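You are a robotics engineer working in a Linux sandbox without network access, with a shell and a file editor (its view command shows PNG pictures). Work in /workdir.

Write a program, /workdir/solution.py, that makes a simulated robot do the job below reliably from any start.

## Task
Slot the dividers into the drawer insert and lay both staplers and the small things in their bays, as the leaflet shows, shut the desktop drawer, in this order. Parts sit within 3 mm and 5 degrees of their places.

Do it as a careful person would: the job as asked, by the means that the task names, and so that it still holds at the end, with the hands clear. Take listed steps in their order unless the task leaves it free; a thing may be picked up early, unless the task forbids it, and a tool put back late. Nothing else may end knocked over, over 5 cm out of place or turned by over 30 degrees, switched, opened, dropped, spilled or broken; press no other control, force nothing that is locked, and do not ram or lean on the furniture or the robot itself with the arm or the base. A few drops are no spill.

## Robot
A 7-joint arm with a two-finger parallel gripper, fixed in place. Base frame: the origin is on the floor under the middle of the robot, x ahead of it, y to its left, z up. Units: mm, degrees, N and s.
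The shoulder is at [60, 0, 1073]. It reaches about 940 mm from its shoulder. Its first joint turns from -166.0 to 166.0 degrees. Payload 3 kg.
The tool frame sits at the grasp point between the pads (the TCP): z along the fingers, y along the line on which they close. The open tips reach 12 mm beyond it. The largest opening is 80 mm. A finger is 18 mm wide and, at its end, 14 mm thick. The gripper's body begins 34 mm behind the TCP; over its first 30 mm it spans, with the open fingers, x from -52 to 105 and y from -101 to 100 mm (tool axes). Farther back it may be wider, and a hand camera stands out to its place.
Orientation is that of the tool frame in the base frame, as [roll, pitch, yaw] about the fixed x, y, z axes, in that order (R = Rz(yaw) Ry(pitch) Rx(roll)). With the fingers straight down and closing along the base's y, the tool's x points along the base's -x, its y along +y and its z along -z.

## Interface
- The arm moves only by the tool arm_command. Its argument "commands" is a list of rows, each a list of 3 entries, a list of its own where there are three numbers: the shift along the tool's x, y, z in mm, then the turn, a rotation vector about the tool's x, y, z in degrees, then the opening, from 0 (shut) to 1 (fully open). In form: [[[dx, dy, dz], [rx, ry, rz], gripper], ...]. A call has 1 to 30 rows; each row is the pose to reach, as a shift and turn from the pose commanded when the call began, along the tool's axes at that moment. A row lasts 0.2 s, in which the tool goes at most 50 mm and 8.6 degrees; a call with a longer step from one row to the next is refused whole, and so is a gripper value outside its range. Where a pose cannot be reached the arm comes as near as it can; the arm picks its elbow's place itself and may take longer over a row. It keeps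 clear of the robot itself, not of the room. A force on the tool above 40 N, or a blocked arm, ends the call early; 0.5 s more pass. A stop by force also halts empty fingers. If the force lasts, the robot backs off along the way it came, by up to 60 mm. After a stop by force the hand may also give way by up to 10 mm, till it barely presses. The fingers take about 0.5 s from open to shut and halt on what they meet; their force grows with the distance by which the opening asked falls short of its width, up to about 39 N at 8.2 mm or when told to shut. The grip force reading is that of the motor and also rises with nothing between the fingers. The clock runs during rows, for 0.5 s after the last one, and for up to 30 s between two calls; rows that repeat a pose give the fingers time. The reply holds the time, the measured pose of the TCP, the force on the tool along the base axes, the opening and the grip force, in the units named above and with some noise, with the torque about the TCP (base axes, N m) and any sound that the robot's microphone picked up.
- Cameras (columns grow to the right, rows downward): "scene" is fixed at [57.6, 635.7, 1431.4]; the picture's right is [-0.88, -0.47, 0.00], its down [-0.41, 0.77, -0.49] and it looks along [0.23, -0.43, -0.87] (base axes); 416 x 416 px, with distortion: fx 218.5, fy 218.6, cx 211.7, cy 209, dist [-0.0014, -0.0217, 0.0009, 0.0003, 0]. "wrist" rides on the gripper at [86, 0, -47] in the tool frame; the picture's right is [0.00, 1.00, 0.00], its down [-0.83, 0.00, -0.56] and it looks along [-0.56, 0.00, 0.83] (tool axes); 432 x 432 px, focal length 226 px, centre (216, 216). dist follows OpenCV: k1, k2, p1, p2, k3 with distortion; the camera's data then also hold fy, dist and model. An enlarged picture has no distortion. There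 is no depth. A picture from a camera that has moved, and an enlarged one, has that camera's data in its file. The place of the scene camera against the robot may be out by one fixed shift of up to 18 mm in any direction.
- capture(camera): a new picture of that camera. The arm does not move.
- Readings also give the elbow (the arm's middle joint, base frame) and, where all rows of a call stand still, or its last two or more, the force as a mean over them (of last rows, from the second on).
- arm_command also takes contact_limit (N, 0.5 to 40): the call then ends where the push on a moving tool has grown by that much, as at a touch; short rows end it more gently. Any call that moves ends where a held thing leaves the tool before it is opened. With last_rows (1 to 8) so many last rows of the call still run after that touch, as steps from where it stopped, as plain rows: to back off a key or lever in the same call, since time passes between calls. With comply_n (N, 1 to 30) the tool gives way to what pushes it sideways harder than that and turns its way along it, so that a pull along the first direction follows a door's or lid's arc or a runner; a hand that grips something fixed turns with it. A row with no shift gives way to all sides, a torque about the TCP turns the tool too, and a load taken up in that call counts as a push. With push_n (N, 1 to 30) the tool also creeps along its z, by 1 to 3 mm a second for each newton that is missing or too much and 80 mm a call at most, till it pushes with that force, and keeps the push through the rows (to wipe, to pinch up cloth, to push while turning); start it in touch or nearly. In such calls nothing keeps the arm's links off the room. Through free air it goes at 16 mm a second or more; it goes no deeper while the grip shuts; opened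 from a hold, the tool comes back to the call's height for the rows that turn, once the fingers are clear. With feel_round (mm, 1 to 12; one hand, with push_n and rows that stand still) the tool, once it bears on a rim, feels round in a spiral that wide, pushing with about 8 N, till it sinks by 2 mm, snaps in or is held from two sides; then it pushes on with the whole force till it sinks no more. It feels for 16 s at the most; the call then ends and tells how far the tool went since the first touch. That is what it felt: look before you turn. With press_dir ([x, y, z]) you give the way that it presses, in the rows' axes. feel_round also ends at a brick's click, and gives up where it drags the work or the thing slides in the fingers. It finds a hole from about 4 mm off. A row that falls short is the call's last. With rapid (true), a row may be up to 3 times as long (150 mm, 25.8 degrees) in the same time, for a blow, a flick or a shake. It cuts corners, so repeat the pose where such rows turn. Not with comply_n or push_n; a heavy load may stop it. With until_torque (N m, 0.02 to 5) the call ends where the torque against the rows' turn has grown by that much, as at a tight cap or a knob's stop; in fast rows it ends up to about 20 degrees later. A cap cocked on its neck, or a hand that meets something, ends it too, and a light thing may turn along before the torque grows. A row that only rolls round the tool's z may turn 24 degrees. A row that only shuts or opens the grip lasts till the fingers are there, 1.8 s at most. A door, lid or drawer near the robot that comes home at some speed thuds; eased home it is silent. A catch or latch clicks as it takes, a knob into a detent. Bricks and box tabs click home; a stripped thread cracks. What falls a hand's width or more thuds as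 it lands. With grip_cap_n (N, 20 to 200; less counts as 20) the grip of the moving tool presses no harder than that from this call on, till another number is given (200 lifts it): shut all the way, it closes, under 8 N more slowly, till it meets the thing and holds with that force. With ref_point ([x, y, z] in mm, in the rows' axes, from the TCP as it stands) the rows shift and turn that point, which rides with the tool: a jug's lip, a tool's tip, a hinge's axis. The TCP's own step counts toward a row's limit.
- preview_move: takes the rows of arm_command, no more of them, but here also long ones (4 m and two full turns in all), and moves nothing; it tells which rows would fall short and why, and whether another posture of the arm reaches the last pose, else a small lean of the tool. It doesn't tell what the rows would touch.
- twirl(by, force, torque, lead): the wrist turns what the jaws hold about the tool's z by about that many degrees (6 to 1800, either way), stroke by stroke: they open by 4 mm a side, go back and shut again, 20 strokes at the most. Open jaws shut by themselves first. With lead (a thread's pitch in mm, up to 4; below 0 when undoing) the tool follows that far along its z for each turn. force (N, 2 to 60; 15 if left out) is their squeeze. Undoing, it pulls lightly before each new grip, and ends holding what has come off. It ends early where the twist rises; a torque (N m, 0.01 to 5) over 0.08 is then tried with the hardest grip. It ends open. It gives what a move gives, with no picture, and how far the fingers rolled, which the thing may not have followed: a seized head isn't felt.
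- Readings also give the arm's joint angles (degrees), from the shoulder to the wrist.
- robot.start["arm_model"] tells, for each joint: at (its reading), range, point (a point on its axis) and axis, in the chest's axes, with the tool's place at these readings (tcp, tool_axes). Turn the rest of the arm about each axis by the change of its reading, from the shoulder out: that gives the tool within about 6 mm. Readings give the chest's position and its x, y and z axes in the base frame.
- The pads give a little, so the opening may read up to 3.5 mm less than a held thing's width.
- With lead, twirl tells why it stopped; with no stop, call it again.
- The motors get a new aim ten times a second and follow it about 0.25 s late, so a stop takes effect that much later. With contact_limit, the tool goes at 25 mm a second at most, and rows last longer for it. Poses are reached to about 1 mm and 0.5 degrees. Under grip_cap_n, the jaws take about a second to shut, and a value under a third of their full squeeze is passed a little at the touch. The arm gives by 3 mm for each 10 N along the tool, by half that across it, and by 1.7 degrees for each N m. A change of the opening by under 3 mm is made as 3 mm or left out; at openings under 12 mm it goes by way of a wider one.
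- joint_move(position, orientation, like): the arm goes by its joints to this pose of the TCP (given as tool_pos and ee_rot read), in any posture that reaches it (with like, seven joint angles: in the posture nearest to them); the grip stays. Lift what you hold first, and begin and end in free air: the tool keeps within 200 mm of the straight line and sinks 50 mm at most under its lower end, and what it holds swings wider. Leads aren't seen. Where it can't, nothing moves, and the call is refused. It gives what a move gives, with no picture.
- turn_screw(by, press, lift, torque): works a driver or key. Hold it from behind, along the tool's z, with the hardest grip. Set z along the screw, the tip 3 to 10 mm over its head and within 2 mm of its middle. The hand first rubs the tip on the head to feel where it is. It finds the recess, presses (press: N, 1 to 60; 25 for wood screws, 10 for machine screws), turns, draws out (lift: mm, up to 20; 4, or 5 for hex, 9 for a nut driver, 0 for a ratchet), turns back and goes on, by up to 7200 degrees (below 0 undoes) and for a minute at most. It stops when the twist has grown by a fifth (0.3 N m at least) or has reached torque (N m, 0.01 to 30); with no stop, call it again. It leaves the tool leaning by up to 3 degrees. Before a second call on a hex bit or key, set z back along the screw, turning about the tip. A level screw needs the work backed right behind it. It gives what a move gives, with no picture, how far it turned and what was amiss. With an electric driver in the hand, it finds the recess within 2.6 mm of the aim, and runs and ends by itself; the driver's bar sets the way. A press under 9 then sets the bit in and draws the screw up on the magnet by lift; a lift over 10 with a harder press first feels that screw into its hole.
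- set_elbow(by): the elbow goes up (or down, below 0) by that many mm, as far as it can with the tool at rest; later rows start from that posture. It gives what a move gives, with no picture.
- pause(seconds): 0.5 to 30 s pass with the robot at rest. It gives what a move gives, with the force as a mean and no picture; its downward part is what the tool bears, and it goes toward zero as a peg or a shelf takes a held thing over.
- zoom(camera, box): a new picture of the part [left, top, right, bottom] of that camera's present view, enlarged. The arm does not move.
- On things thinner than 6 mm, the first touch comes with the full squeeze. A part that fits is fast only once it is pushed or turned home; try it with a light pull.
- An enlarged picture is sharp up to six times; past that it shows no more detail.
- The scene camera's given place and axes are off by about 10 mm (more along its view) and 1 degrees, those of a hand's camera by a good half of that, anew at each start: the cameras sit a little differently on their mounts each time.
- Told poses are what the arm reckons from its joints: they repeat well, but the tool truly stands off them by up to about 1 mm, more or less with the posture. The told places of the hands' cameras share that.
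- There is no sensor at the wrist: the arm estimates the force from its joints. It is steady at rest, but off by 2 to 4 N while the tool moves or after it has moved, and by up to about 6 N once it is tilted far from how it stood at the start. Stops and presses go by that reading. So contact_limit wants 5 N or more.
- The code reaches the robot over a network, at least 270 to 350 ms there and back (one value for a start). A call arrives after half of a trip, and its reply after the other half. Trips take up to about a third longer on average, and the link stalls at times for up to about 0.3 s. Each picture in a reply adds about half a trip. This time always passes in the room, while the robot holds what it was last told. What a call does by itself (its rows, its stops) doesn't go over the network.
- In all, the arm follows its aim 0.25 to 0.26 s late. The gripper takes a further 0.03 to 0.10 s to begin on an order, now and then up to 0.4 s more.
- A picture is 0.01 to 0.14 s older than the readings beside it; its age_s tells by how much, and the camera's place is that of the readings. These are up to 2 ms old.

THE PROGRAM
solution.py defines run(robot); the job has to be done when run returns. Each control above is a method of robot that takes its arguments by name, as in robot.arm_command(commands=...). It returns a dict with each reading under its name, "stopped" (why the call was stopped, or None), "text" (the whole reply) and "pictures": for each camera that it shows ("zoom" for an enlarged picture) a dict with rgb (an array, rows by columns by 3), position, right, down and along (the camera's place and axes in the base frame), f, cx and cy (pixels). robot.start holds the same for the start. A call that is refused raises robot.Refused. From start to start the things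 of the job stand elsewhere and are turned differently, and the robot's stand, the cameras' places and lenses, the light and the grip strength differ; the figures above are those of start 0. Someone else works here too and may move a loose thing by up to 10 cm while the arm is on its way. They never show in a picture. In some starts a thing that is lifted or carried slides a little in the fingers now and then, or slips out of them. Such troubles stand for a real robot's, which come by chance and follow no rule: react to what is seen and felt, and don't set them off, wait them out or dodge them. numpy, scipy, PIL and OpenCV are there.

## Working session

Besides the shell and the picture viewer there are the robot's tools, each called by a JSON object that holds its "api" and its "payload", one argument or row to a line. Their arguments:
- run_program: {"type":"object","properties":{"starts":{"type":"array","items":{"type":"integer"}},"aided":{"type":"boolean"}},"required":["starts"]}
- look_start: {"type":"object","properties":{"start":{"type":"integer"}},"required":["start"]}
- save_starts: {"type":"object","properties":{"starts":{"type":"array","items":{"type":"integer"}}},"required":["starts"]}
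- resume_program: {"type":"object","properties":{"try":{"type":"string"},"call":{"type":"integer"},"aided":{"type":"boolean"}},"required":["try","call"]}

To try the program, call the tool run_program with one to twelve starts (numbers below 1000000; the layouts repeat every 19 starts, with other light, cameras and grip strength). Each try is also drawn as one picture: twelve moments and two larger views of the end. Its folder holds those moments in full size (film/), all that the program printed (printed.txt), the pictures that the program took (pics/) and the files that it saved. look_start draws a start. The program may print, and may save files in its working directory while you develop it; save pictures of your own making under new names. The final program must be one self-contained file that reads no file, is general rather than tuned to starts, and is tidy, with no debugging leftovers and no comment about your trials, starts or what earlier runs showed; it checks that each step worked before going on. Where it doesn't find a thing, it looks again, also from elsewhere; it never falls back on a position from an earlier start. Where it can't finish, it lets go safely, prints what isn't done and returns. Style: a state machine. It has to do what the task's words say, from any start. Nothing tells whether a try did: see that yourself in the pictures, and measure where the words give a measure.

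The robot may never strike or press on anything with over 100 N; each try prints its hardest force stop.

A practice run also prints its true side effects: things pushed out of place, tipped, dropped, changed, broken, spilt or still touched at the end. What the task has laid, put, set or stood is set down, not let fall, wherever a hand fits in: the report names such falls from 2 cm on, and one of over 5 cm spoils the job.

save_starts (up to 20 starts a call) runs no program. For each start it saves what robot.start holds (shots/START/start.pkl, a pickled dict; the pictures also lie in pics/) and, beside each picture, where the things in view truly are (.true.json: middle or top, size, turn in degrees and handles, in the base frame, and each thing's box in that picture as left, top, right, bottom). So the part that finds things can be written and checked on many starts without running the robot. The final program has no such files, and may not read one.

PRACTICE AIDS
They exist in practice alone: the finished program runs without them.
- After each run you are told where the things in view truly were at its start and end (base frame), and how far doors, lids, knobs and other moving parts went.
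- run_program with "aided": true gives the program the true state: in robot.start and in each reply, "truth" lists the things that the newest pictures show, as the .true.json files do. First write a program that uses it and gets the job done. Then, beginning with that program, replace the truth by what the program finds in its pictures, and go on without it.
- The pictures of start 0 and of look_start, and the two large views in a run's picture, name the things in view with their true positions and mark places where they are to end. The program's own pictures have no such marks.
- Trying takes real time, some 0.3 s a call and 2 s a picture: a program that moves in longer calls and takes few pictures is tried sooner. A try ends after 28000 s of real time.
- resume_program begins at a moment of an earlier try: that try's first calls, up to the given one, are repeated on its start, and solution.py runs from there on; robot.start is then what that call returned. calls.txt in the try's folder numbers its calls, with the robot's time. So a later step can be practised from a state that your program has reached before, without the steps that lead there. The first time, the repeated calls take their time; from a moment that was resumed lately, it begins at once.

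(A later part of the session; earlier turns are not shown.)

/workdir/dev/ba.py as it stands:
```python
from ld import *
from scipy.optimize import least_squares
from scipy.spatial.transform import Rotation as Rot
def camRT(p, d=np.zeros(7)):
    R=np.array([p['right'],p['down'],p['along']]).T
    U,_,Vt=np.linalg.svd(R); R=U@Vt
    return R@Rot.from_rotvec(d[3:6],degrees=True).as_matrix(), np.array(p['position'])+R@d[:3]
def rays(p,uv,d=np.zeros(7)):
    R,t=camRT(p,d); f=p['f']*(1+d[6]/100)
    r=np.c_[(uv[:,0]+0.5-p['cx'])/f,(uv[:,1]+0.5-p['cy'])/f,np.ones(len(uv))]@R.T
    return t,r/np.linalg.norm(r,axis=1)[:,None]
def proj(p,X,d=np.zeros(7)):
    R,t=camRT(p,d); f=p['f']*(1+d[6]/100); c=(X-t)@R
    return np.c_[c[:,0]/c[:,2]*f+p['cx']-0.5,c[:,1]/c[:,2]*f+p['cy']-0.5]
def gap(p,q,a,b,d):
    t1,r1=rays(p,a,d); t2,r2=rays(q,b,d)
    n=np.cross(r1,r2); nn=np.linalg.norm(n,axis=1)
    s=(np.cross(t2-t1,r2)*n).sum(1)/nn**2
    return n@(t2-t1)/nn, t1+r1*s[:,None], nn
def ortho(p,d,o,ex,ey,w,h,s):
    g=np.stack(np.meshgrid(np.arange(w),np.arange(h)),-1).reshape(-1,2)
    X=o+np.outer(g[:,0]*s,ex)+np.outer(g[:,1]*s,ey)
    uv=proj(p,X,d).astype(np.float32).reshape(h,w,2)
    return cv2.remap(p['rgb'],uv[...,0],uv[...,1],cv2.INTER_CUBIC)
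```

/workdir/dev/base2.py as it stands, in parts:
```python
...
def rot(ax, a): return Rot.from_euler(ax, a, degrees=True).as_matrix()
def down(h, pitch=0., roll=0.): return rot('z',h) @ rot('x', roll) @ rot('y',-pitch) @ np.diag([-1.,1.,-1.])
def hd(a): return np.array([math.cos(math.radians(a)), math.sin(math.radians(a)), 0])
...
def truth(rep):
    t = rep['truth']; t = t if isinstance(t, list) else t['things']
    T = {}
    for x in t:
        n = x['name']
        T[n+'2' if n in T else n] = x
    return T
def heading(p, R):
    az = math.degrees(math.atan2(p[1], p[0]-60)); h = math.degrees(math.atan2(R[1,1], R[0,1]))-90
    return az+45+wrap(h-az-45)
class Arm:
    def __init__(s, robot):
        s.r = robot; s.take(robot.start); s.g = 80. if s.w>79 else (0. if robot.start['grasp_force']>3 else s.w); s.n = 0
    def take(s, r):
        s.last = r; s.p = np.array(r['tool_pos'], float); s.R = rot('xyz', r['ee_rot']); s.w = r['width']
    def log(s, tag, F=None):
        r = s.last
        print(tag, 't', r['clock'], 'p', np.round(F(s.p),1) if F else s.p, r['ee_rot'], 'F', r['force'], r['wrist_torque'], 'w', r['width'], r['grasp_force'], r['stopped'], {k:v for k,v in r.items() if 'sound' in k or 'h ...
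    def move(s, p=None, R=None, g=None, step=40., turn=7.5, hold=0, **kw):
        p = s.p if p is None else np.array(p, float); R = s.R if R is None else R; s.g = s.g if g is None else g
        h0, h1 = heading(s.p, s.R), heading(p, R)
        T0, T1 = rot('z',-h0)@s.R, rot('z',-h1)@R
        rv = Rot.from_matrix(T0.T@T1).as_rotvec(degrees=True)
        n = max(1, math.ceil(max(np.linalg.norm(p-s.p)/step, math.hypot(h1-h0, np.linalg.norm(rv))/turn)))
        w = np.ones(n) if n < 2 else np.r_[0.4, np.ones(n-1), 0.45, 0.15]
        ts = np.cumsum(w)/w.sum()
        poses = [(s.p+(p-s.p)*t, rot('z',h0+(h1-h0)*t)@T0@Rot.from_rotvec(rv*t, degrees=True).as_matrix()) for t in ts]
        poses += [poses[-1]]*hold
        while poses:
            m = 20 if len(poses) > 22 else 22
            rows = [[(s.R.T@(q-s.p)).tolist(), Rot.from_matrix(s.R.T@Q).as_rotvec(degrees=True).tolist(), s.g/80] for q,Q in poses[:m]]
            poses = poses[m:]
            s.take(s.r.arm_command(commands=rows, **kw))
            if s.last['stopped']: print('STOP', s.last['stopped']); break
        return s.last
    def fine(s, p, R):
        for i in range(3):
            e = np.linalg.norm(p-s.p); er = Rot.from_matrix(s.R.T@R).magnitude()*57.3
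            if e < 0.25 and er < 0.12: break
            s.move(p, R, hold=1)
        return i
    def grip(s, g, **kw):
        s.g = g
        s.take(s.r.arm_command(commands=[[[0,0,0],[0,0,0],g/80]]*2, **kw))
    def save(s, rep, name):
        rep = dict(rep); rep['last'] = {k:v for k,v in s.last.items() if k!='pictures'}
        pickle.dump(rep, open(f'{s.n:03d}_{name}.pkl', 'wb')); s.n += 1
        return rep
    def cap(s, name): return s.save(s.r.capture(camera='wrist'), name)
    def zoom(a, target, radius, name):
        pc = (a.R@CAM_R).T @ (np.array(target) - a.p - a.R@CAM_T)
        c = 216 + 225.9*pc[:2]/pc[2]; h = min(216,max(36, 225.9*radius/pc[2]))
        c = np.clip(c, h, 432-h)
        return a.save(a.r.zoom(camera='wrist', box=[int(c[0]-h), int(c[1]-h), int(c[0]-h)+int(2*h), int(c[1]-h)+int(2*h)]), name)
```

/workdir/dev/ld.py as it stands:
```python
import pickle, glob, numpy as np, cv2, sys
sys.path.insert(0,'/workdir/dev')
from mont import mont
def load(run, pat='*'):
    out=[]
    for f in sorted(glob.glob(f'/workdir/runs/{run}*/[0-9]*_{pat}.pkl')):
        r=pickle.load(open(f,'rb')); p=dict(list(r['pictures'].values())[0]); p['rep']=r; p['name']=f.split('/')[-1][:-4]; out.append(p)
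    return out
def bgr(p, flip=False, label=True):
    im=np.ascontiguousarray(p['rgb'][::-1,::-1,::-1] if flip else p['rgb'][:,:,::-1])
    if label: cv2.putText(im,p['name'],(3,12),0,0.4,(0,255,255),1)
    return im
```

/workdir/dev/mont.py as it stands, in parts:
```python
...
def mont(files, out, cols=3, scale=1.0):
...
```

```bash
cd /workdir/dev; cut -c1-230 ../runs/006*/printed.txt | head -70; python3 -c "
from ba import *
P=load('006')
mont([bgr(p) for p in P[0:5]+P[12:13]+P[18:24]],'../tmp/a.png',4,1.0)"
```

```text
2
at t 17.0 p [ 76.5 670.5 779.8] [179.8, -14.9, -130.8] F [1.1, -1.3, 1.1] [0.09, 0.19, -0.02] w 20.0 0.0 None {}
grip t 18.4 p [ 76.5 670.5 779.6] [179.8, -15.0, -130.8] F [1.0, -1.2, 1.4] [0.1, 0.17, -0.04] w 3.9 39.9 None {}
lift t 20.4 p [ 75.9 671.9 805.7] [-179.7, -15.1, -131.4] F [-0.6, -0.8, 0.3] [0.04, 0.06, 0.02] w 3.9 40.4 None {}
2
hover t 30.8 p [-72.3  -0.  827.6] [-180.0, -14.5, -134.8] F [-0.2, -0.5, 1.8] [0.12, 0.0, 0.05] w 3.9 39.6 None {}
{'plain divider': ([308.0, 537.0, 814.0], -45.0, 0)}
z791 t 33.7 p [-7.170e+01 -4.000e-01  8.233e+02] [-179.9, -15.2, -135.2] F [0.0, -1.6, 1.1] [0.12, -0.04, -0.04] w 3.9 40.3 None {}
z785 t 35.9 p [-7.220e+01  1.000e-01  8.163e+02] [-179.9, -15.2, -135.2] F [-0.1, -1.6, -1.1] [0.13, 0.09, 0.06] w 3.9 39.3 None {}
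z775 t 38.3 p [-7.210e+01 -1.000e-01  8.072e+02] [179.7, -15.0, -134.8] F [-0.5, -0.8, 1.2] [0.05, 0.03, 0.11] w 3.9 40.1 None {}
z766 t 40.7 p [-7.160e+01  4.000e-01  7.984e+02] [179.7, -15.0, -134.8] F [-0.4, -2.5, -0.5] [0.15, 0.06, 0.03] w 3.9 39.8 None {}
z763 t 42.7 p [-7.210e+01  1.000e-01  7.951e+02] [-179.6, -14.9, -135.0] F [0.1, -2.1, 2.3] [0.1, 0.03, 0.04] w 3.9 39.7 None {}
z761 t 44.1 p [-7.22e+01  7.00e-01  7.95e+02] [-179.8, -14.8, -135.1] F [-0.5, -3.9, 5.7] [0.17, -0.03, 0.03] w 3.9 40.0 None {}
open t 46.2 p [-7.23e+01  6.00e-01  7.95e+02] [-179.9, -14.8, -135.1] F [-0.2, -2.1, 1.0] [0.11, 0.01, 0.01] w 13.8 0.0 None {}
{'plain divider': (array([-73.2,   1. , 781. ]), -45.0, 0, [763.0, 799.0]), 'plain divider2': (array([-259.2,  -64.8,  766. ]), -41.0, 0, [748.0, 784.0]), 'notched divider': (array([-223.8,  -61.9,  766. ]), -41.0, 0, [748.0, 784.
2
at t 63.6 p [129.6 623.5 780.6] [-179.8, -14.9, -131.0] F [0.3, -1.0, 1.0] [0.08, 0.24, 0.0] w 20.0 0.1 None {}
grip t 65.1 p [129.7 623.4 780.6] [-179.8, -14.9, -131.1] F [0.5, -1.4, 0.8] [0.08, 0.21, -0.07] w 3.4 40.1 None {}
lift t 67.1 p [129.9 623.5 804.7] [-179.8, -14.9, -131.0] F [-0.3, -0.3, 0.6] [0.04, 0.08, -0.04] w 3.4 40.3 None {}
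2
hover t 77.5 p [-2.100e+00 -4.000e-01  8.278e+02] [-179.9, -15.5, -135.1] F [-0.4, -2.1, 1.1] [0.19, 0.03, -0.02] w 3.4 39.8 None {}
{'plain divider2': ([357.0, 487.0, 813.0], -44.0, 1)}
z791 t 80.4 p [-1.500e+00  8.000e-01  8.229e+02] [-179.7, -15.0, -135.1] F [-0.8, -2.4, 0.8] [0.13, 0.04, 0.08] w 3.4 39.8 None {}
z785 t 82.4 p [-1.800e+00 -6.000e-01  8.169e+02] [179.8, -14.8, -135.0] F [0.1, -1.0, 1.9] [0.14, 0.03, -0.12] w 3.4 40.0 None {}
z775 t 84.8 p [-2.000e+00 -6.000e-01  8.074e+02] [179.8, -14.8, -135.0] F [0.5, 0.5, 1.4] [-0.06, 0.16, 0.06] w 3.4 40.3 None {}
z766 t 87.2 p [-2.100e+00  2.000e-01  7.976e+02] [-179.7, -15.0, -135.2] F [-0.4, -1.1, 1.0] [0.11, 0.03, -0.04] w 3.4 40.2 None {}
z763 t 88.7 p [-2.30e+00  6.00e-01  7.96e+02] [-179.9, -15.2, -134.7] F [0.1, -1.9, 2.5] [0.25, -0.04, -0.14] w 3.4 40.0 None {}
STOP stopped in row 3: the force on the tool changed by as much as was asked; the commanded pose now lies on the row's line, as far along as the tool got
z761 t 90.2 p [-2.300e+00  4.000e-01  7.957e+02] [180.0, -14.9, -134.8] F [-0.6, -2.7, 2.1] [0.03, 0.18, 0.06] w 3.4 40.0 stopped in row 3: the force on the tool changed by as much as was asked; the commanded pose now lies on the 
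clock: 90.2
tool_pos: [357.7, 487.5, 795.7]
ee_rot: [180.0, -14.9, -134.8]
force: [-0.6, -2.7, 2.1]
wrist_torque: [0.03, 0.18, 0.06]
width: 3.4
grasp_force: 40.0
joint angles: [36.3, 37.8, 22.6, 109.4, -14.0, 50.9, 21.4]
elbow: [246.0, 176.1, 1275.9]
joints allow a turn about the tool's z of: [140.0, -260.0]
chest position: [-0.1, 0.1, 1073.0]
chest axes: [[1.0, 0.0, 0.0], [0.0, 1.0, 0.0], [0.0, 0.0, 1.0]]
stopped in row 3: the force on the tool changed by as much as was asked; the commanded pose now lies on the row's line, as far along as the tool got
open t 92.0 p [-2.300e+00  5.000e-01  7.957e+02] [180.0, -14.9, -134.8] F [-0.7, -2.4, 0.7] [0.12, 0.06, 0.06] w 14.3 0.1 None {}
{'plain divider': (array([-7.25e+01,  3.00e-01,  7.81e+02]), -45.0, 0, [763.0, 799.0]), 'plain divider2': (array([ -2.5,   1. , 781. ]), -44.0, 0, [763.0, 799.0]), 'notched divider': (array([-223.8,  -61.9,  766. ]), -41.0, 0, [74
2
at t 109.5 p [156.2 598.3 779.7] [-179.9, -15.1, -131.3] F [0.0, -0.4, 1.0] [-0.01, 0.04, -0.01] w 20.3 0.0 None {}
grip t 111.0 p [156.3 598.4 779.8] [-179.9, -15.1, -131.3] F [0.0, -0.2, 1.2] [-0.03, 0.04, -0.01] w 3.9 40.2 None {}
lift t 113.0 p [157.7 599.2 805.2] [180.0, -15.0, -130.8] F [0.1, -1.7, 0.5] [0.16, 0.12, -0.08] w 3.9 39.6 None {}
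2
hover t 123.5 p [ 6.97e+01 -1.00e-01  8.27e+02] [179.5, -15.3, -134.9] F [-0.9, -0.1, 1.7] [-0.01, -0.07, 0.15] w 3.9 39.8 None {}
{'notched divider': ([409.0, 438.0, 813.0], -45.0, 1)}
z791 t 126.3 p [6.970e+01 4.000e-01 8.242e+02] [-179.8, -14.7, -135.2] F [0.0, -2.1, 3.6] [0.31, -0.09, 0.02] w 3.9 39.4 None {}
z785 t 128.5 p [ 7.040e+01 -1.000e-01  8.183e+02] [179.8, -14.2, -134.8] F [-1.5, -1.4, 6.3] [0.38, -0.33, 0.06] w 3.9 40.0 None {}
STOP stopped in row 7: the force on the tool changed by as much as was asked; the commanded pose now lies on the row's line, as far along as the tool got
z775 t 130.7 p [ 7.020e+01 -1.000e-01  8.096e+02] [179.9, -15.0, -134.9] F [-0.6, -1.2, 0.9] [0.01, 0.11, 0.05] w 3.9 40.3 stopped in row 7: the force on the tool changed by as much as was asked; the commanded pose now lies on the
clock: 130.7
tool_pos: [408.6, 435.8, 809.6]
ee_rot: [179.9, -15.0, -134.9]
force: [-0.6, -1.2, 0.9]
wrist_torque: [0.01, 0.11, 0.05]
width: 3.9
grasp_force: 40.3
joint angles: [31.5, 33.8, 20.2, 112.5, -12.6, 51.3, 14.1]
elbow: [250.1, 150.0, 1292.0]
joints allow a turn about the tool's z of: [150.0, -250.0]
chest position: [-0.1, 0.1, 1073.0]
chest axes: [[1.0, 0.0, 0.0], [0.0, 1.0, 0.0], [0.0, 0.0, 1.0]]
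stopped in row 7: the force on the tool changed by as much as was asked; the commanded pose now lies on the row's line, as far along as the tool got
open t 132.6 p [ 7.010e+01 -1.000e-01  8.096e+02] [179.9, -15.0, -134.9] F [-1.2, -0.5, -0.1] [-0.05, -0.04, 0.09] w 14.0 0.0 None {}
{'plain divider': (array([-7.25e+01,  3.00e-01,  7.81e+02]), -45.0, 0, [763.0, 799.0]), 'plain divider2': (array([ -2.5,   1. , 781. ]), -44.0, 0, [763.0, 799.0]), 'notched divider': (array([ 69.7,   3.8, 796. ]), -45.0, 10, [763.
```

View /workdir/tmp/a.png

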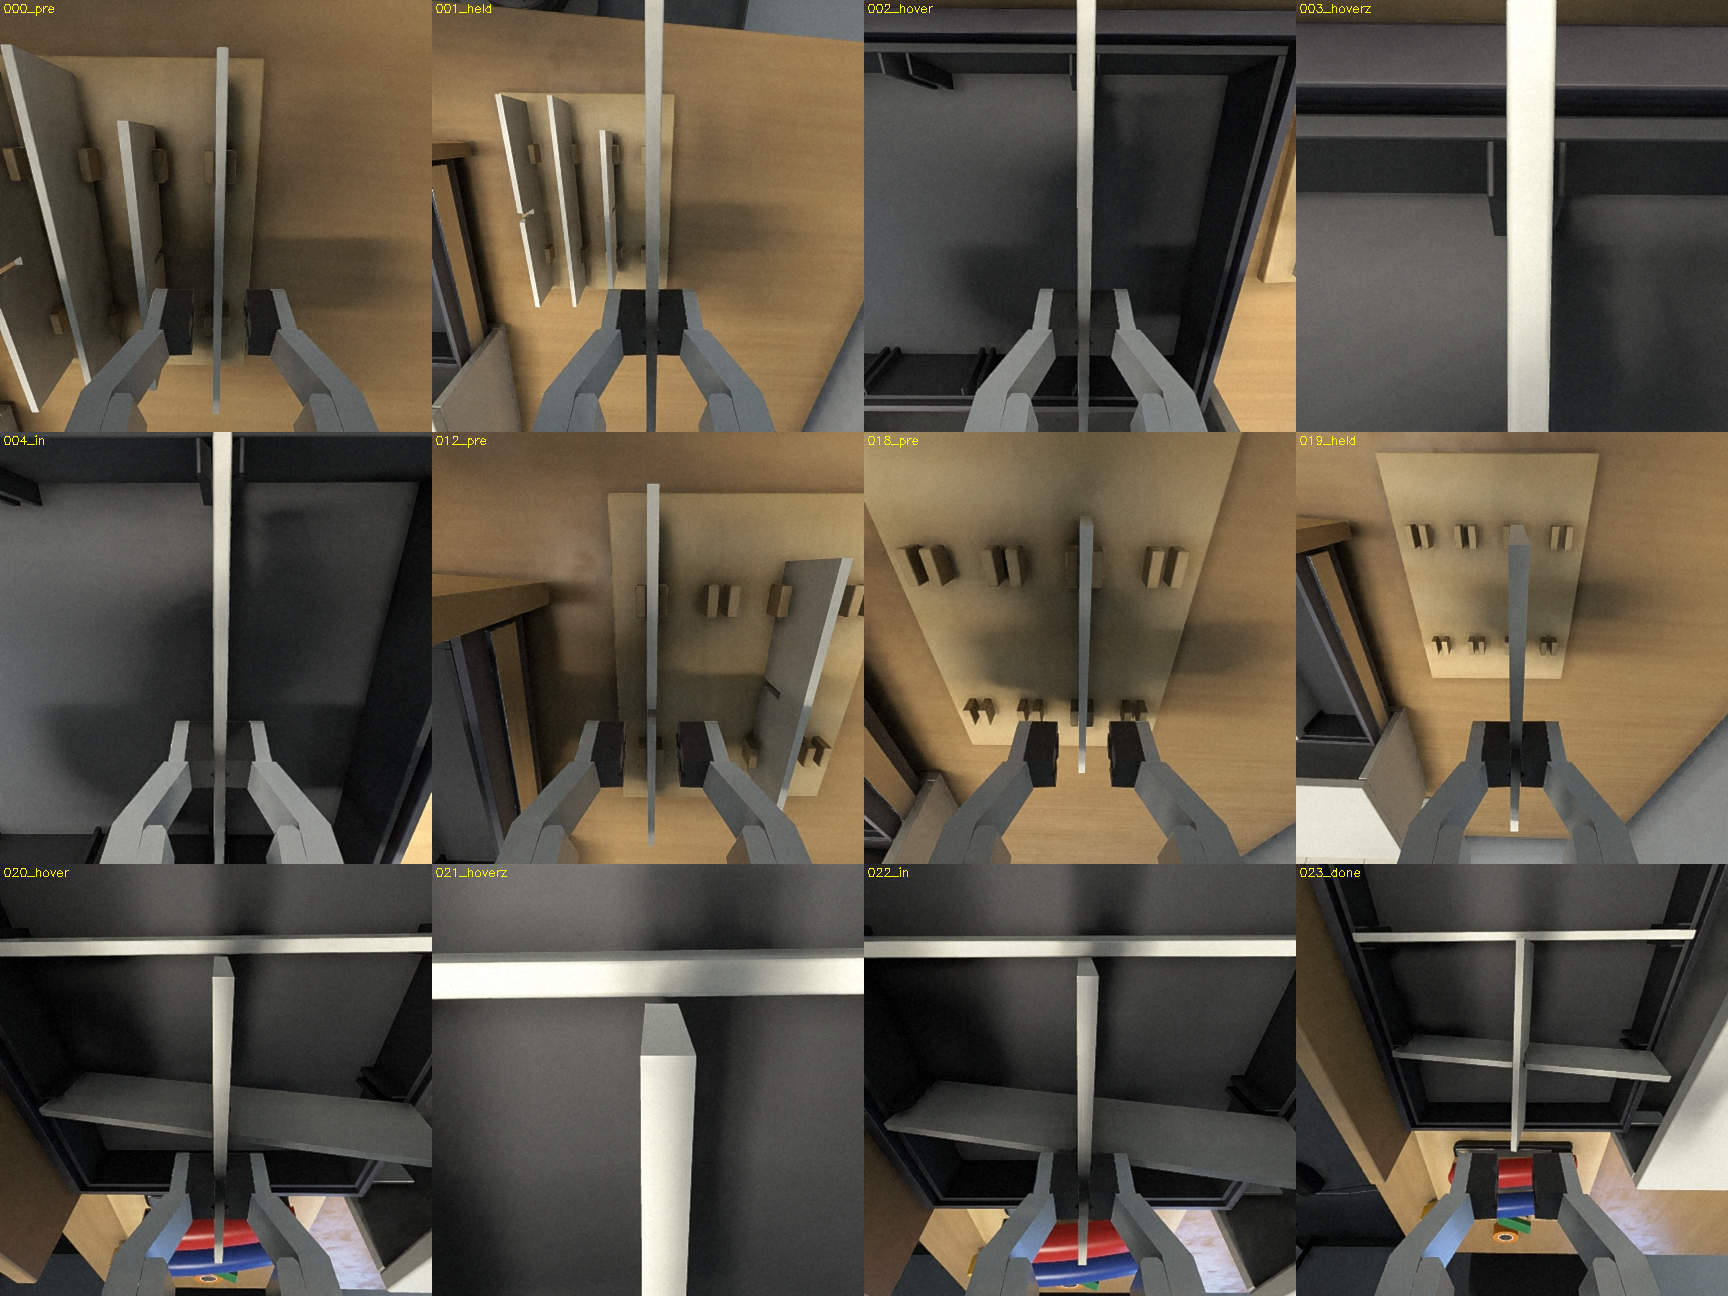

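```bash
cd /workdir; sed -i '1a np.set_printoptions(suppress=True, linewidth=200)' dev/base2.py; cat dev/base2.py > solution.py; cat >> solution.py <<'EOF'

def run(robot):
    a = Arm(robot)
    yaw = 45.; c = np.array([359.05, 485.55, 0]); D = rot('z', yaw-90)
    W = lambda x,y,z: c + D@np.array([x,y,z]); F = lambda p: D.T@(p-c)
    a.move(W(0,0,900), down(yaw,-15), hold=3)
    p0, R0 = a.p.copy(), a.R.copy(); tot = np.zeros(3)
    def cmd(d, n=1, hold=2, tag=''):
        nonlocal tot
        d = np.array(d, float); tot = tot + d
        rows = [[(d*(i+1)/n).tolist(), [0,0,0], 1] for i in range(n)]
        a.take(robot.arm_command(commands=rows+[rows[-1]]*hold))
        print(tag, d, n, 'err', np.round(R0.T@(a.p-p0)-tot, 1), np.round(Rot.from_matrix(R0.T@a.R).as_rotvec(degrees=True),1))
    for i in range(3): cmd([0,0,0])
    for i in range(5): cmd([0.2,0,0])
    for i in range(5): cmd([-0.5,0,0])
    for i in range(4): cmd([0,1,0])
    for i in range(4): cmd([0,0,2])
    for i in range(3): cmd([0,0,-20],4); cmd([0,0,20],4)
    for i in range(3): cmd([0,0,5],10)
    for i in range(2): cmd([0,0,0],10)
EOF
```

```text
(no output)
```

{"api": "run_program", "payload": {
  "starts": [1]
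}}

```text
start 1: the program ran to its end; ended at 62 s after 33 calls; force stops 0; side effects: none; picture: runs/007_start1/film.png
truly, at the start (base frame, mm): plain divider middle [76.0, 671.0, 766.0], turned -41.0 degrees; plain divider middle [130.0, 623.0, 766.0], turned -41.0 degrees; notched divider middle [157.0, 599.0, 766.0], turned -41.0 degrees; short divider middle [104.0, 648.0, 766.0], turned -41.0 degrees; red stapler middle [523.0, 318.0, 773.0], turned 135.0 degrees; blue stapler middle [574.0, 267.0, 773.0], turned 135.0 degrees; yellow staple refill middle [556.0, 122.0, 759.0], turned 83.0 degrees; green staple remover middle [633.0, 213.0, 765.0], turned -45.0 degrees; orange tape roll middle [682.0, 142.0, 749.0], turned 109.0 degrees; desktop drawer middle [322.0, 450.0, 777.0], slid to 200.0 (shut 0.0, open 200.0); stationery board middle [580.0, 262.0, 744.0], turned -45.0 degrees
truly, at the end (base frame, mm): plain divider middle [76.0, 671.0, 766.0], turned -41.0 degrees; plain divider middle [130.0, 623.0, 766.0], turned -41.0 degrees; notched divider middle [157.0, 599.0, 766.0], turned -41.0 degrees; short divider middle [104.0, 648.0, 766.0], turned -41.0 degrees; yellow staple refill middle [556.0, 122.0, 759.0], turned 83.0 degrees; green staple remover middle [633.0, 213.0, 765.0], turned -45.0 degrees; orange tape roll middle [682.0, 142.0, 749.0], turned 109.0 degrees; desktop drawer middle [322.0, 450.0, 777.0], slid to 200.0 (shut 0.0, open 200.0); drawer insert middle [359.0, 486.0, 776.0], turned -45.0 degrees; desktop drawer unit middle [506.0, 633.0, 792.0], turned -45.0 degrees; divider rack middle [117.0, 635.0, 750.0], turned -41.0 degrees; stationery board middle [580.0, 262.0, 744.0], turned -45.0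 degrees
truly, parts that move: desktop drawer slides from 0 (shut) to 200 (open) mm: 200 at the start, 200 to 200 on the way, 200 at the end
 [0. 0. 0.] 1 err [ 0.  -0.  -0.1] [0. 0. 0.]
 [0. 0. 0.] 1 err [ 0.  -0.  -0.1] [0. 0. 0.]
 [0. 0. 0.] 1 err [ 0.  -0.  -0.1] [0. 0. 0.]
 [0.2 0.  0. ] 1 err [-0.2 -0.  -0.1] [0. 0. 0.]
 [0.2 0.  0. ] 1 err [-0.4 -0.  -0.1] [0. 0. 0.]
 [0.2 0.  0. ] 1 err [ 0.2  0.6 -0.1] [0. 0. 0.]
 [0.2 0.  0. ] 1 err [-0.   0.6 -0.1] [0. 0. 0.]
 [0.2 0.  0. ] 1 err [-0.2  0.6 -0.1] [0. 0. 0.]
 [-0.5  0.   0. ] 1 err [ 0.3  0.6 -0.1] [0. 0. 0.]
 [-0.5  0.   0. ] 1 err [ 0.1  0.1 -0.2] [0. 0. 0.]
 [-0.5  0.   0. ] 1 err [ 0.6  0.1 -0.2] [0. 0. 0.]
 [-0.5  0.   0. ] 1 err [ 0.3 -0.1 -0.7] [0. 0. 0.]
 [-0.5  0.   0. ] 1 err [ 0.8 -0.1 -0.7] [0. 0. 0.]
 [0. 1. 0.] 1 err [ 0.4 -0.4 -0.6] [0. 0. 0.]
 [0. 1. 0.] 1 err [ 0.9  0.1 -0.6] [ 0.1 -0.   0. ]
 [0. 1. 0.] 1 err [ 0.3 -0.  -0.6] [0. 0. 0.]
 [0. 1. 0.] 1 err [ 0.6  0.2 -0.6] [ 0.1 -0.   0. ]
 [0. 0. 2.] 1 err [ 0.3  0.3 -0.6] [ 0.1 -0.   0. ]
 [0. 0. 2.] 1 err [ 0.2  0.5 -0.3] [ 0.1 -0.   0. ]
 [0. 0. 2.] 1 err [-0.  -0.1 -0.5] [0. 0. 0.]
 [0. 0. 2.] 1 err [ 0.4  0.5 -0.3] [-0.   0.1  0. ]
 [  0.   0. -20.] 4 err [ 0.3  0.2 -0.1] [0. 0. 0.]
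 [ 0.  0. 20.] 4 err [ 0.   0.2 -0.3] [ 0.1  0.1 -0. ]
 [  0.   0. -20.] 4 err [ 0.  -0.  -0.1] [0. 0. 0.]
 [ 0.  0. 20.] 4 err [0.6 0.1 0.3] [-0.   0.1  0. ]
 [  0.   0. -20.] 4 err [ 0.1 -0.  -0.4] [0. 0. 0.]
 [ 0.  0. 20.] 4 err [ 0.4  0.  -0.1] [ 0.1  0.1 -0. ]
 [0. 0. 5.] 10 err [-0.3  0.2 -0.7] [0. 0. 0.]
 [0. 0. 5.] 10 err [-0.1 -0.3 -0. ] [-0.   0.1  0. ]
 [0. 0. 5.] 10 err [-0.1  0.1 -0.6] [-0.   0.1  0. ]
 [0. 0. 0.] 10 err [-0.1  0.1 -0.6] [0. 0. 0.]
 [0. 0. 0.] 10 err [-0.1  0.1 -0.6] [0. 0. 0.]
```

```bash
cd /workdir/dev; cut -c1-230 ../runs/007*/printed.txt | head -8
```

```text
 [0. 0. 0.] 1 err [ 0.  -0.  -0.1] [0. 0. 0.]
 [0. 0. 0.] 1 err [ 0.  -0.  -0.1] [0. 0. 0.]
 [0. 0. 0.] 1 err [ 0.  -0.  -0.1] [0. 0. 0.]
 [0.2 0.  0. ] 1 err [-0.2 -0.  -0.1] [0. 0. 0.]
 [0.2 0.  0. ] 1 err [-0.4 -0.  -0.1] [0. 0. 0.]
 [0.2 0.  0. ] 1 err [ 0.2  0.6 -0.1] [0. 0. 0.]
 [0.2 0.  0. ] 1 err [-0.   0.6 -0.1] [0. 0. 0.]
 [0.2 0.  0. ] 1 err [-0.2  0.6 -0.1] [0. 0. 0.]
```

```bash
cd /workdir; python3 - <<'EOF'
s=open('dev/base2.py').read()
i=s.index('class Arm'); j=s.index('    def grip(')
new='''class Arm:
    def __init__(s, robot):
        s.r = robot; s.take(robot.start); s.g = 80. if s.w>79 else (0. if robot.start['grasp_force']>3 else s.w); s.n = 0
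        s.ap, s.aR = s.p.copy(), s.R.copy(); s.kp = s.kr = 1
    def take(s, r):
        s.last = r; s.p = np.array(r['tool_pos'], float); s.R = rot('xyz', r['ee_rot']); s.w = r['width']
        for l in r['text'].split('\\n'):
            if l.split(':')[0] not in ('clock','tool_pos','ee_rot','force','mean force','wrist_torque','width','grasp_force','joint angles','elbow','chest position','chest axes',"joints allow a turn about the tool's z of"): print('  >>', l[:110])
    def log(s, tag, F=None):
        r = s.last; f = np.array(r.get('mean force', r['force'])); t = np.array(r['wrist_torque'])
        if F: f = F(f)-F(f*0); t = F(t)-F(t*0)
        print(tag, 't', r['clock'], 'p', np.round(F(s.p),1) if F else s.p, 'F', np.round(f,1), np.round(t,2), 'w', r['width'], r['grasp_force'])
    def move(s, p=None, R=None, g=None, step=40., turn=7.5, hold=0, free=True, **kw):
        p = s.ap if p is None else np.array(p, float); R = s.aR if R is None else R; s.g = s.g if g is None else g
        turning = Rot.from_matrix(s.aR.T@R).magnitude() > math.radians(0.2)
        if not turning: R = s.aR
        h0, h1 = heading(s.ap, s.aR), heading(p, R)
        T0, T1 = rot('z',-h0)@s.aR, rot('z',-h1)@R
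        rv = Rot.from_matrix(T0.T@T1).as_rotvec(degrees=True)
        n = max(1, math.ceil(max(np.linalg.norm(p-s.ap)/step, math.hypot(h1-h0, np.linalg.norm(rv))/turn)))
        w = np.ones(n) if n < 2 or step < 6 else np.r_[0.4, np.ones(n-1), 0.45, 0.15]
        ts = np.cumsum(w)/w.sum()
        poses = [(s.ap+(p-s.ap)*t, rot('z',h0+(h1-h0)*t)@T0@Rot.from_rotvec(rv*t, degrees=True).as_matrix()) for t in ts]
        poses += [poses[-1]]*hold
        while poses:
            m = 20 if len(poses) > 22 else 22
            rows = [[(s.aR.T@(q-s.ap)).tolist(), np.round(Rot.from_matrix(s.aR.T@Q).as_rotvec(degrees=True),4).tolist(), s.g/80] for q,Q in poses[:m]]
            p0 = s.ap
            s.ap, s.aR = poses[:m][-1]
            poses = poses[m:]
            s.take(s.r.arm_command(commands=rows, **kw))
            if s.last['stopped']:
                d = (s.ap-p0)/np.linalg.norm(s.ap-p0); s.ap = p0+d*(d@(s.p-p0)); s.kp = 1
                if turning: s.aR = s.R; s.kr = 1
                return s.last
        if free and not kw:
            if np.linalg.norm(s.p-s.ap) > 2: print('OFF', s.p-s.ap); s.kp = s.kr = 0; turning = True
            s.kp = min(s.kp+1, 8); s.ap = s.ap+(s.p-s.ap)/s.kp
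            if turning:
                s.kr = min(s.kr+1, 8); s.aR = s.aR@Rot.from_rotvec(Rot.from_matrix(s.aR.T@s.R).as_rotvec()/s.kr).as_matrix()
        return s.last
'''
open('dev/base2.py','w').write(s[:i]+new+s[j:])
EOF
cat > dev/exp_head.py <<'EOF'

yaw = 45.; c = np.array([358.9, 486.0, 0]); D = rot('z', yaw-90)
W = lambda x,y,z: c + D@np.array([x,y,z]); F = lambda p: D.T@(p-c)
def show(r, *names):
    for k,v in truth(r).items():
        if any(n in k for n in names): print('   TRUE', k, np.round(F(np.array(v['centre'])),1), v.get('yaw'), v.get('tilt'), v.get('foot_top_z'), v.get('now',''))
EOF
cat dev/base2.py dev/exp_head.py > solution.py; cat >> solution.py <<'EOF'

def run(robot):
    a = Arm(robot)
    T = truth(robot.start)
    for name, x in (('plain divider',-72),('plain divider2',-2),('notched divider',70),('short divider',71.5)):
        t = T[name]; p = np.array(t['centre']); h = t['yaw']+90
        short = name.startswith('short')
        pitch = 0 if short else -15; dz = 2 if short else -4; off = 0 if short else 14
        R = down(h, pitch); p[2] = 784+dz; p -= off*hd(h)
        a.move([*a.p[:2], max(a.p[2],900)])
        a.move([*p[:2], 900], R, g=20)
        a.move(p+Z*30, R)
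        a.move(p, R, step=10); e = (a.p-p)@hd(h); ez = a.p[2]-p[2]
        a.grip(0); a.log('grip')
        a.move(p+Z*25, R, step=8)
        a.move([*p[:2], 900], R); a.cap('held')
        H = yaw-90 if short else yaw; u = hd(H); tilt = 1 if short else 3
        R = down(H, pitch+tilt)
        a.move(W(x,0,900), R)
        def P(s, z, tl):
            return W(x,0,z) + u*s + rot('z',H)@rot('y',-tl)@np.array([e-off,0,36+dz+ez])
        z1 = 796.5 if short else 791.5
        a.move(P(2.5,z1+12,tilt), R, step=25); a.log('hover', F); show(a.cap('hover'), name)
        a.move(P(2.5,z1,tilt), R, step=4, hold=2, free=False); a.log('in', F)
        a.move(P(-1.2,z1,tilt), R, step=2, hold=2, free=False); a.log('lean', F)
        a.move(P(-1.2,z1-7,tilt), R, step=2, hold=2, free=False); a.log('down', F)
        R = down(H, pitch)
        a.move(P(0,z1-10,0), R, step=2, turn=1.5, hold=2, free=False); a.log('level', F)
        a.move(P(0,761,0), R, step=3, hold=2, contact_limit=8); a.log('seat', F)
        a.grip(12); a.log('open', F)
        a.move(a.ap+Z*90, R, step=25)
        show(a.cap('done'), name, 'insert')
    R = down(yaw)
    a.move(W(34,20,900), R, g=34)
    for w in (34, 38, 41, 44):
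        a.move(W(34,30,820), R, g=w)
        a.move(W(34,30,778), R, step=3, contact_limit=6); a.log(f'probe{w}', F)
        a.move(W(34,30,820), R)
    a.move(W(34,0,900), R)
    show(a.cap('done'), 'divider', 'drawer')
EOF
```

```text
(no output)
```

{"api": "run_program", "payload": {
  "starts": [1],
  "aided": true
}}

```text
start 1: the program ran to its end; ended at 148 s after 91 calls; force stops 5, the hardest at 47 N; side effects: none; picture: runs/008_start1/film.png
truly, at the start (base frame, mm): plain divider middle [76.0, 671.0, 766.0], turned -41.0 degrees; plain divider middle [130.0, 623.0, 766.0], turned -41.0 degrees; notched divider middle [157.0, 599.0, 766.0], turned -41.0 degrees; short divider middle [104.0, 648.0, 766.0], turned -41.0 degrees; red stapler middle [523.0, 318.0, 773.0], turned 135.0 degrees; blue stapler middle [574.0, 267.0, 773.0], turned 135.0 degrees; yellow staple refill middle [556.0, 122.0, 759.0], turned 83.0 degrees; green staple remover middle [633.0, 213.0, 765.0], turned -45.0 degrees; orange tape roll middle [682.0, 142.0, 749.0], turned 109.0 degrees; desktop drawer middle [322.0, 450.0, 777.0], slid to 200.0 (shut 0.0, open 200.0); stationery board middle [580.0, 262.0, 744.0], turned -45.0 degrees
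truly, at the end (base frame, mm): plain divider middle [310.0, 539.0, 796.0], turned -45.0 degrees; plain divider middle [358.0, 492.0, 797.0], turned -43.0 degrees; notched divider middle [403.0, 442.0, 781.0], turned -28.0 degrees; short divider middle [405.0, 442.0, 781.0], turned -110.0 degrees; red stapler middle [523.0, 318.0, 773.0], turned 135.0 degrees; desktop drawer middle [322.0, 450.0, 777.0], slid to 200.0 (shut 0.0, open 200.0); drawer insert middle [359.0, 485.0, 776.0], turned -45.0 degrees; desktop drawer unit middle [506.0, 633.0, 792.0], turned -45.0 degrees; stationery board middle [580.0, 262.0, 744.0], turned -45.0 degrees; divider rack middle [116.0, 635.0, 750.0], turned -41.0 degrees
truly, parts that move: desktop drawer slides from 0 (shut) to 200 (open) mm: 200 at the start, 200 to 200 on the way, 200 at the end
hardest at 47 N
  >> stopped in row 2: the force on the tool changed by as much as was asked; the commanded pose now lies on the ro
seat t 123.2 p [ 71.4   3.7 857.8] F [ 0.5 -3.5  5.8] [ 0.07  0.06 -0.05] w 3.4 39.8
  >> stops so far: 5, the hardest at 47 N
open t 124.8 p [ 71.3   4.2 858.7] F [-0.2 -2.2  7.1] [ 0.07 -0.01  0.01] w 11.4 0.1
  >> stops so far: 5, the hardest at 47 N
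OFF [ 2.08385329  3.52163872 -0.07708906]
   TRUE short divider [ 71.5  14.9 821. ] -134.0 28 [804.0, 838.0] 
   TRUE drawer insert [ -0.6  -0.6 776. ] -45.0 0 [759.0, 793.0] 
  >> stops so far: 5, the hardest at 47 N
  >> stops so far: 5, the hardest at 47 N
  >> stops so far: 5, the hardest at 47 N
  >> stopped in row 3: the force on the tool changed by as much as was asked; the commanded pose now lies on the ro
probe34 t 134.2 p [ 33.8  30.1 818. ] F [-0.1 -2.8  2.8] [ 0.23 -0.05 -0.15] w 33.5 0.1
  >> stops so far: 5, the hardest at 47 N
  >> stops so far: 5, the hardest at 47 N
  >> stops so far: 5, the hardest at 47 N
  >> stopped in row 2: the force on the tool changed by as much as was asked; the commanded pose now lies on the ro
probe38 t 137.7 p [ 33.9  30.3 819.4] F [ 1.5 -1.5  1.2] [0.08 0.23 0.  ] w 37.4 0.0
  >> stops so far: 5, the hardest at 47 N
  >> stops so far: 5, the hardest at 47 N
  >> stops so far: 5, the hardest at 47 N
  >> stopped in row 2: the force on the tool changed by as much as was asked; the commanded pose now lies on the ro
probe41 t 141.5 p [ 33.7  30.3 819.8] F [-1.  -1.8  0.4] [0.06 0.06 0.  ] w 40.6 0.0
  >> stops so far: 5, the hardest at 47 N
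  >> stops so far: 5, the hardest at 47 N
  >> stops so far: 5, the hardest at 47 N
  >> stopped in row 2: the force on the tool changed by as much as was asked; the commanded pose now lies on the ro
probe44 t 144.8 p [ 33.9  30.3 819.9] F [ 0.  -2.7  1.6] [ 0.28  0.11 -0.11] w 44.2 0.0
  >> stops so far: 5, the hardest at 47 N
  >> stops so far: 5, the hardest at 47 N
   TRUE plain divider [-72.1   2.9 796. ] -45.0 10 [763.0, 829.0] 
   TRUE plain divider2 [ -4.9   3.6 797. ] -43.0 10 [763.0, 831.0] 
   TRUE notched divider [ 62.3   0.1 781. ] -28.0 0 [763.0, 799.0] 
   TRUE short divider [ 63.7   1.5 781. ] -110.0 0 [763.0, 799.0] 
   TRUE desktop drawer [ -0.6 -51.5 777. ] None None None 200.0
   TRUE drawer insert [  0.8  -0.6 776. ] -45.0 0 [759.0, 793.0] 
   TRUE desktop drawer unit [  0.1 208.  792. ] -45.0 0 [740.0, 844.0] 
   TRUE divider rack [-277.1  -66.4  750. ] -41.0 0 [740.0, 760.0]
```

```bash
cd /workdir/dev; cut -c1-200 ../runs/008*/printed.txt | head -48; tail -3 ../runs/008*/calls.txt
```

```text
grip t 10.9 p [ 67.4 660.2 780.8] F [-0.2 -0.3  2.4] [ 0.12 -0.18 -0.01] w 3.4 39.7
OFF [1.12493455 1.20155805 2.6769513 ]
hover t 19.7 p [-72.1 -11.5 837.7] F [-0.3  0.1  6.8] [0.35 0.03 0.02] w 3.4 40.0
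   TRUE plain divider [-72.8   7.8 826. ] -45.0 23 [774.0, 879.0] 
   TRUE plain divider2 [-258.7  -65.   766. ] -41.0 0 [748.0, 784.0] 
in t 22.1 p [-72.8 -12.7 830. ] F [ 1.7 -2.7 21.6] [ 0.37  0.13 -0.02] w 3.4 40.1
lean t 23.8 p [-72.2 -17.2 823.4] F [-0.2  1.6  7.7] [-0.31 -0.01  0.02] w 3.1 40.2
down t 25.8 p [-72.3 -17.  817. ] F [0.5 0.3 8.5] [-0.14  0.04  0.06] w 3.1 40.0
level t 27.4 p [-72.2 -15.5 813.5] F [ 0.4 -1.5  6.3] [-0.21  0.13  0.01] w 3.1 40.1
  >> stopped in row 3: the force on the tool changed by as much as was asked; the commanded pose now lies on the ro
seat t 28.8 p [-72.3 -15.  811.3] F [ 1.  -0.7  1.1] [-0.06  0.1  -0.04] w 3.1 39.9
open t 30.2 p [-72.2 -16.3 811.2] F [ 1.7 -0.9  0.9] [-0.03  0.23  0.03] w 12.2 0.1
   TRUE plain divider [-72.8   3.6 796. ] -45.0 10 [763.0, 829.0] 
   TRUE plain divider2 [-258.7  -65.   766. ] -41.0 0 [748.0, 784.0] 
   TRUE drawer insert [ -0.6  -0.6 776. ] -45.0 0 [759.0, 793.0] 
grip t 41.0 p [120.4 612.2 780.6] F [ 0.5 -1.6  0.7] [ 0.11  0.1  -0.01] w 3.4 40.1
hover t 49.8 p [ -2.4 -13.7 836.3] F [ 0.9 -1.1  5.4] [0.42 0.16 0.08] w 3.9 40.0
   TRUE plain divider2 [ -2.8   5.7 827. ] -45.0 22 [775.0, 879.0] 
in t 52.2 p [ -2.2 -13.6 827.7] F [ 1.9 -3.9 14. ] [0.05 0.08 0.  ] w 3.4 39.9
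lean t 53.8 p [ -2.3 -16.5 826.5] F [ 0.3  2.9 10.1] [-0.49 -0.09  0.09] w 3.4 40.4
down t 55.8 p [ -2.  -16.4 820.4] F [ 0.1  1.9 10.2] [-0.32  0.04  0.04] w 3.4 40.3
level t 57.4 p [ -2.4 -14.1 816.1] F [-0.1  1.   5.7] [-0.42 -0.04  0.03] w 3.4 40.0
  >> stopped in row 4: the force on the tool changed by as much as was asked; the commanded pose now lies on the ro
seat t 59.1 p [ -2.2 -14.2 809. ] F [ 1.  -1.   3.8] [-0.04  0.01 -0.08] w 3.4 40.0
open t 60.6 p [ -2.1 -14.8 809. ] F [ 1.2 -0.3  2.4] [ 0.08  0.21 -0.1 ] w 12.5 0.0
   TRUE plain divider2 [ -2.1   3.6 796. ] -45.0 10 [763.0, 829.0] 
   TRUE drawer insert [ -0.6  -0.6 776. ] -45.0 0 [759.0, 793.0] 
grip t 71.6 p [147.9 588.5 781.1] F [ 0.3 -0.5  1.7] [0.1  0.05 0.03] w 3.1 40.1
hover t 80.5 p [ 69.7 -12.2 836.9] F [ 1.8 -1.   5. ] [ 0.4   0.23 -0.07] w 3.4 39.7
   TRUE notched divider [ 69.4   8.6 826. ] -45.0 23 [773.0, 879.0] 
in t 82.9 p [ 69.9 -12.6 830.6] F [ 0.9 -6.1 20.3] [ 0.33  0.14 -0.02] w 3.1 40.2
lean t 84.6 p [ 69.9 -13.2 830.4] F [ 1.   1.3 17.9] [ 0.25  0.06 -0.03] w 3.1 39.9
down t 86.6 p [ 69.9 -13.4 830.2] F [ 0.8 -5.3 33. ] [ 0.12  0.09 -0.04] w 3.1 40.5
  >> stops so far: 1, the hardest at 41 N
  >> stopped in row 3: the force on the tool passed its limit at 41 N (the readings are from after the stop); the c
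level t 87.8 p [ 70.  -12.9 830.2] F [-0.1 -1.8  4.9] [ 0.01 -0.08  0.05] w 3.4 40.1
  >> stops so far: 1, the hardest at 41 N
  >> stopped in row 2: the force on the tool changed by as much as was asked; the commanded pose now lies on the ro
seat t 89.1 p [ 69.7 -12.9 830. ] F [ 0.2 -1.9  2. ] [0.13 0.11 0.02] w 3.4 40.1
  >> stops so far: 1, the hardest at 41 N
open t 90.5 p [ 69.7 -12.9 830. ] F [ 0.3 -2.1  2. ] [0.16 0.11 0.03] w 12.5 0.0
  >> stops so far: 1, the hardest at 41 N
OFF [6.60151596 7.39646533 2.98089176]
   TRUE notched divider [ 69.4   8.6 821. ] -44.0 27 [763.0, 878.0] 
   TRUE drawer insert [ -0.6  -0.6 776. ] -45.0 0 [759.0, 793.0] 
  >> stops so far: 1, the hardest at 41 N
  >> stops so far: 1, the hardest at 41 N
  >> stops so far: 1, the hardest at 41 N
89 145.8 s arm_command
90 147.6 s arm_command
91 147.9 s capture
```

```bash
cd /workdir; python3 - <<'EOF'
s=open('solution.py').read()
s=s.replace("        a.move(W(x,0,900), R)\n","")
s=s.replace("a.move(P(2.5,z1+12,tilt), R, step=25);","s0 = 2.5 if short else -4.5; a.move(P(s0,868,tilt), R); a.move(P(s0,z1+10,tilt), R, step=25); a.move(P(2.5,z1+10,tilt), R, step=25);")
s=s.replace("'chest axes',","'chest axes','stops so far',")
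open('solution.py','w').write(s)
s=open('dev/base2.py').read().replace("'chest axes',","'chest axes','stops so far',"); open('dev/base2.py','w').write(s)
EOF
```

```text
(no output)
```

{"api": "run_program", "payload": {
  "starts": [1],
  "aided": true
}}

```text
start 1: the program ran to its end; ended at 160 s after 95 calls; force stops 0; side effects: none; picture: runs/009_start1/film.png
truly, at the start (base frame, mm): plain divider middle [76.0, 671.0, 766.0], turned -41.0 degrees; plain divider middle [130.0, 623.0, 766.0], turned -41.0 degrees; notched divider middle [157.0, 599.0, 766.0], turned -41.0 degrees; short divider middle [104.0, 648.0, 766.0], turned -41.0 degrees; red stapler middle [523.0, 318.0, 773.0], turned 135.0 degrees; blue stapler middle [574.0, 267.0, 773.0], turned 135.0 degrees; yellow staple refill middle [556.0, 122.0, 759.0], turned 83.0 degrees; green staple remover middle [633.0, 213.0, 765.0], turned -45.0 degrees; orange tape roll middle [682.0, 142.0, 749.0], turned 109.0 degrees; desktop drawer middle [322.0, 450.0, 777.0], slid to 200.0 (shut 0.0, open 200.0); stationery board middle [580.0, 262.0, 744.0], turned -45.0 degrees
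truly, at the end (base frame, mm): plain divider middle [308.0, 537.0, 781.0], turned -44.0 degrees; plain divider middle [358.0, 488.0, 781.0], turned -44.0 degrees; notched divider middle [408.0, 437.0, 781.0], turned -45.0 degrees; short divider middle [409.0, 436.0, 781.0], turned -134.0 degrees; red stapler middle [523.0, 318.0, 773.0], turned 135.0 degrees; desktop drawer middle [322.0, 450.0, 777.0], slid to 200.0 (shut 0.0, open 200.0); drawer insert middle [359.0, 486.0, 776.0], turned -44.0 degrees; desktop drawer unit middle [506.0, 633.0, 792.0], turned -45.0 degrees; stationery board middle [580.0, 262.0, 744.0], turned -45.0 degrees; divider rack middle [116.0, 635.0, 750.0], turned -41.0 degrees
truly, parts that move: desktop drawer slides from 0 (shut) to 200 (open) mm: 200 at the start, 200 to 200 on the way, 200 at the end
1] [-0.02  0.23 -0.08] w 12.2 0.1
   TRUE notched divider [ 70.1   0.8 781. ] -44.0 0 [763.0, 799.0] 
   TRUE drawer insert [  0.1   0.1 776. ] -44.0 0 [759.0, 793.0] 
grip t 110.0 p [104.5 648.2 786. ] F [ 1.1 -0.9  2.1] [0.1  0.15 0.  ] w 3.4 40.4
hover t 120.9 p [ 73.6   0.1 844.7] F [ 0.6 -0.4  3.1] [-0.04  0.06 -0.05] w 3.4 39.2
   TRUE short divider [ 73.6   0.1 824. ] -135.0 1 [805.0, 844.0] 
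in t 123.1 p [ 73.5   0.1 834.8] F [2.1 0.6 2.1] [-0.06  0.23 -0.05] w 3.4 40.0
lean t 124.7 p [ 69.9   0.3 834.4] F [1.3 0.4 1.7] [-0.07  0.16 -0.03] w 3.4 39.9
down t 126.7 p [ 69.9   0.5 827.4] F [1.8 0.2 1.8] [-0.04  0.32 -0.01] w 3.4 39.4
level t 128.3 p [ 71.4   0.1 824. ] F [ 0.1 -0.2  1. ] [-0.08 -0.01 -0.07] w 3.4 40.3
  >> stopped in row 7: the force on the tool changed by as much as was asked; the commanded pose now lies on the ro
seat t 130.5 p [ 71.5   0.8 811.1] F [-0.4 -1.8  1.5] [-0.04  0.    0.  ] w 3.4 39.9
open t 131.7 p [ 71.4   0.4 811.1] F [-0.2 -1.1  1.3] [-0.04  0.06 -0.09] w 11.4 0.0
   TRUE short divider [ 70.8   0.1 781. ] -134.0 0 [763.0, 799.0] 
   TRUE drawer insert [  0.1   0.1 776. ] -45.0 0 [759.0, 793.0] 
  >> stopped in row 13: the force on the tool changed by as much as was asked; the commanded pose now lies on the r
probe34 t 143.0 p [ 33.7  30.8 788.7] F [ 2.  -0.1  3.3] [0.01 0.25 0.  ] w 33.3 0.0
  >> stopped in row 11: the force on the tool changed by as much as was asked; the commanded pose now lies on the r
probe38 t 148.3 p [ 33.7  30.8 793.2] F [ 0.3 -0.7  2. ] [-0.08  0.06  0.02] w 37.4 0.2
  >> stopped in row 5: the force on the tool changed by as much as was asked; the commanded pose now lies on the ro
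probe41 t 152.7 p [ 33.9  30.1 811.2] F [-0.1 -1.3  1.8] [ 0.01  0.06 -0.04] w 40.6 0.0
  >> stopped in row 5: the force on the tool changed by as much as was asked; the commanded pose now lies on the ro
probe44 t 156.9 p [ 34.2  30.  811.3] F [ 0.2 -1.1  1.1] [0.04 0.13 0.01] w 43.4 0.0
   TRUE plain divider [-72.1   0.1 781. ] -44.0 0 [763.0, 799.0] 
   TRUE plain divider2 [ -2.1   0.8 781. ] -44.0 0 [763.0, 799.0] 
   TRUE notched divider [ 69.4   0.1 781. ] -45.0 0 [763.0, 799.0] 
   TRUE short divider [ 70.8   0.1 781. ] -134.0 0 [763.0, 799.0] 
   TRUE desktop drawer [ -0.6 -51.5 777. ] None None None 200.0
   TRUE drawer insert [  0.1   0.1 776. ] -44.0 0 [759.0, 793.0] 
   TRUE desktop drawer unit [  0.1 208.  792. ] -45.0 0 [740.0, 844.0] 
   TRUE divider rack [-277.1  -66.4  750. ] -41.0 0 [740.0, 760.0]
```

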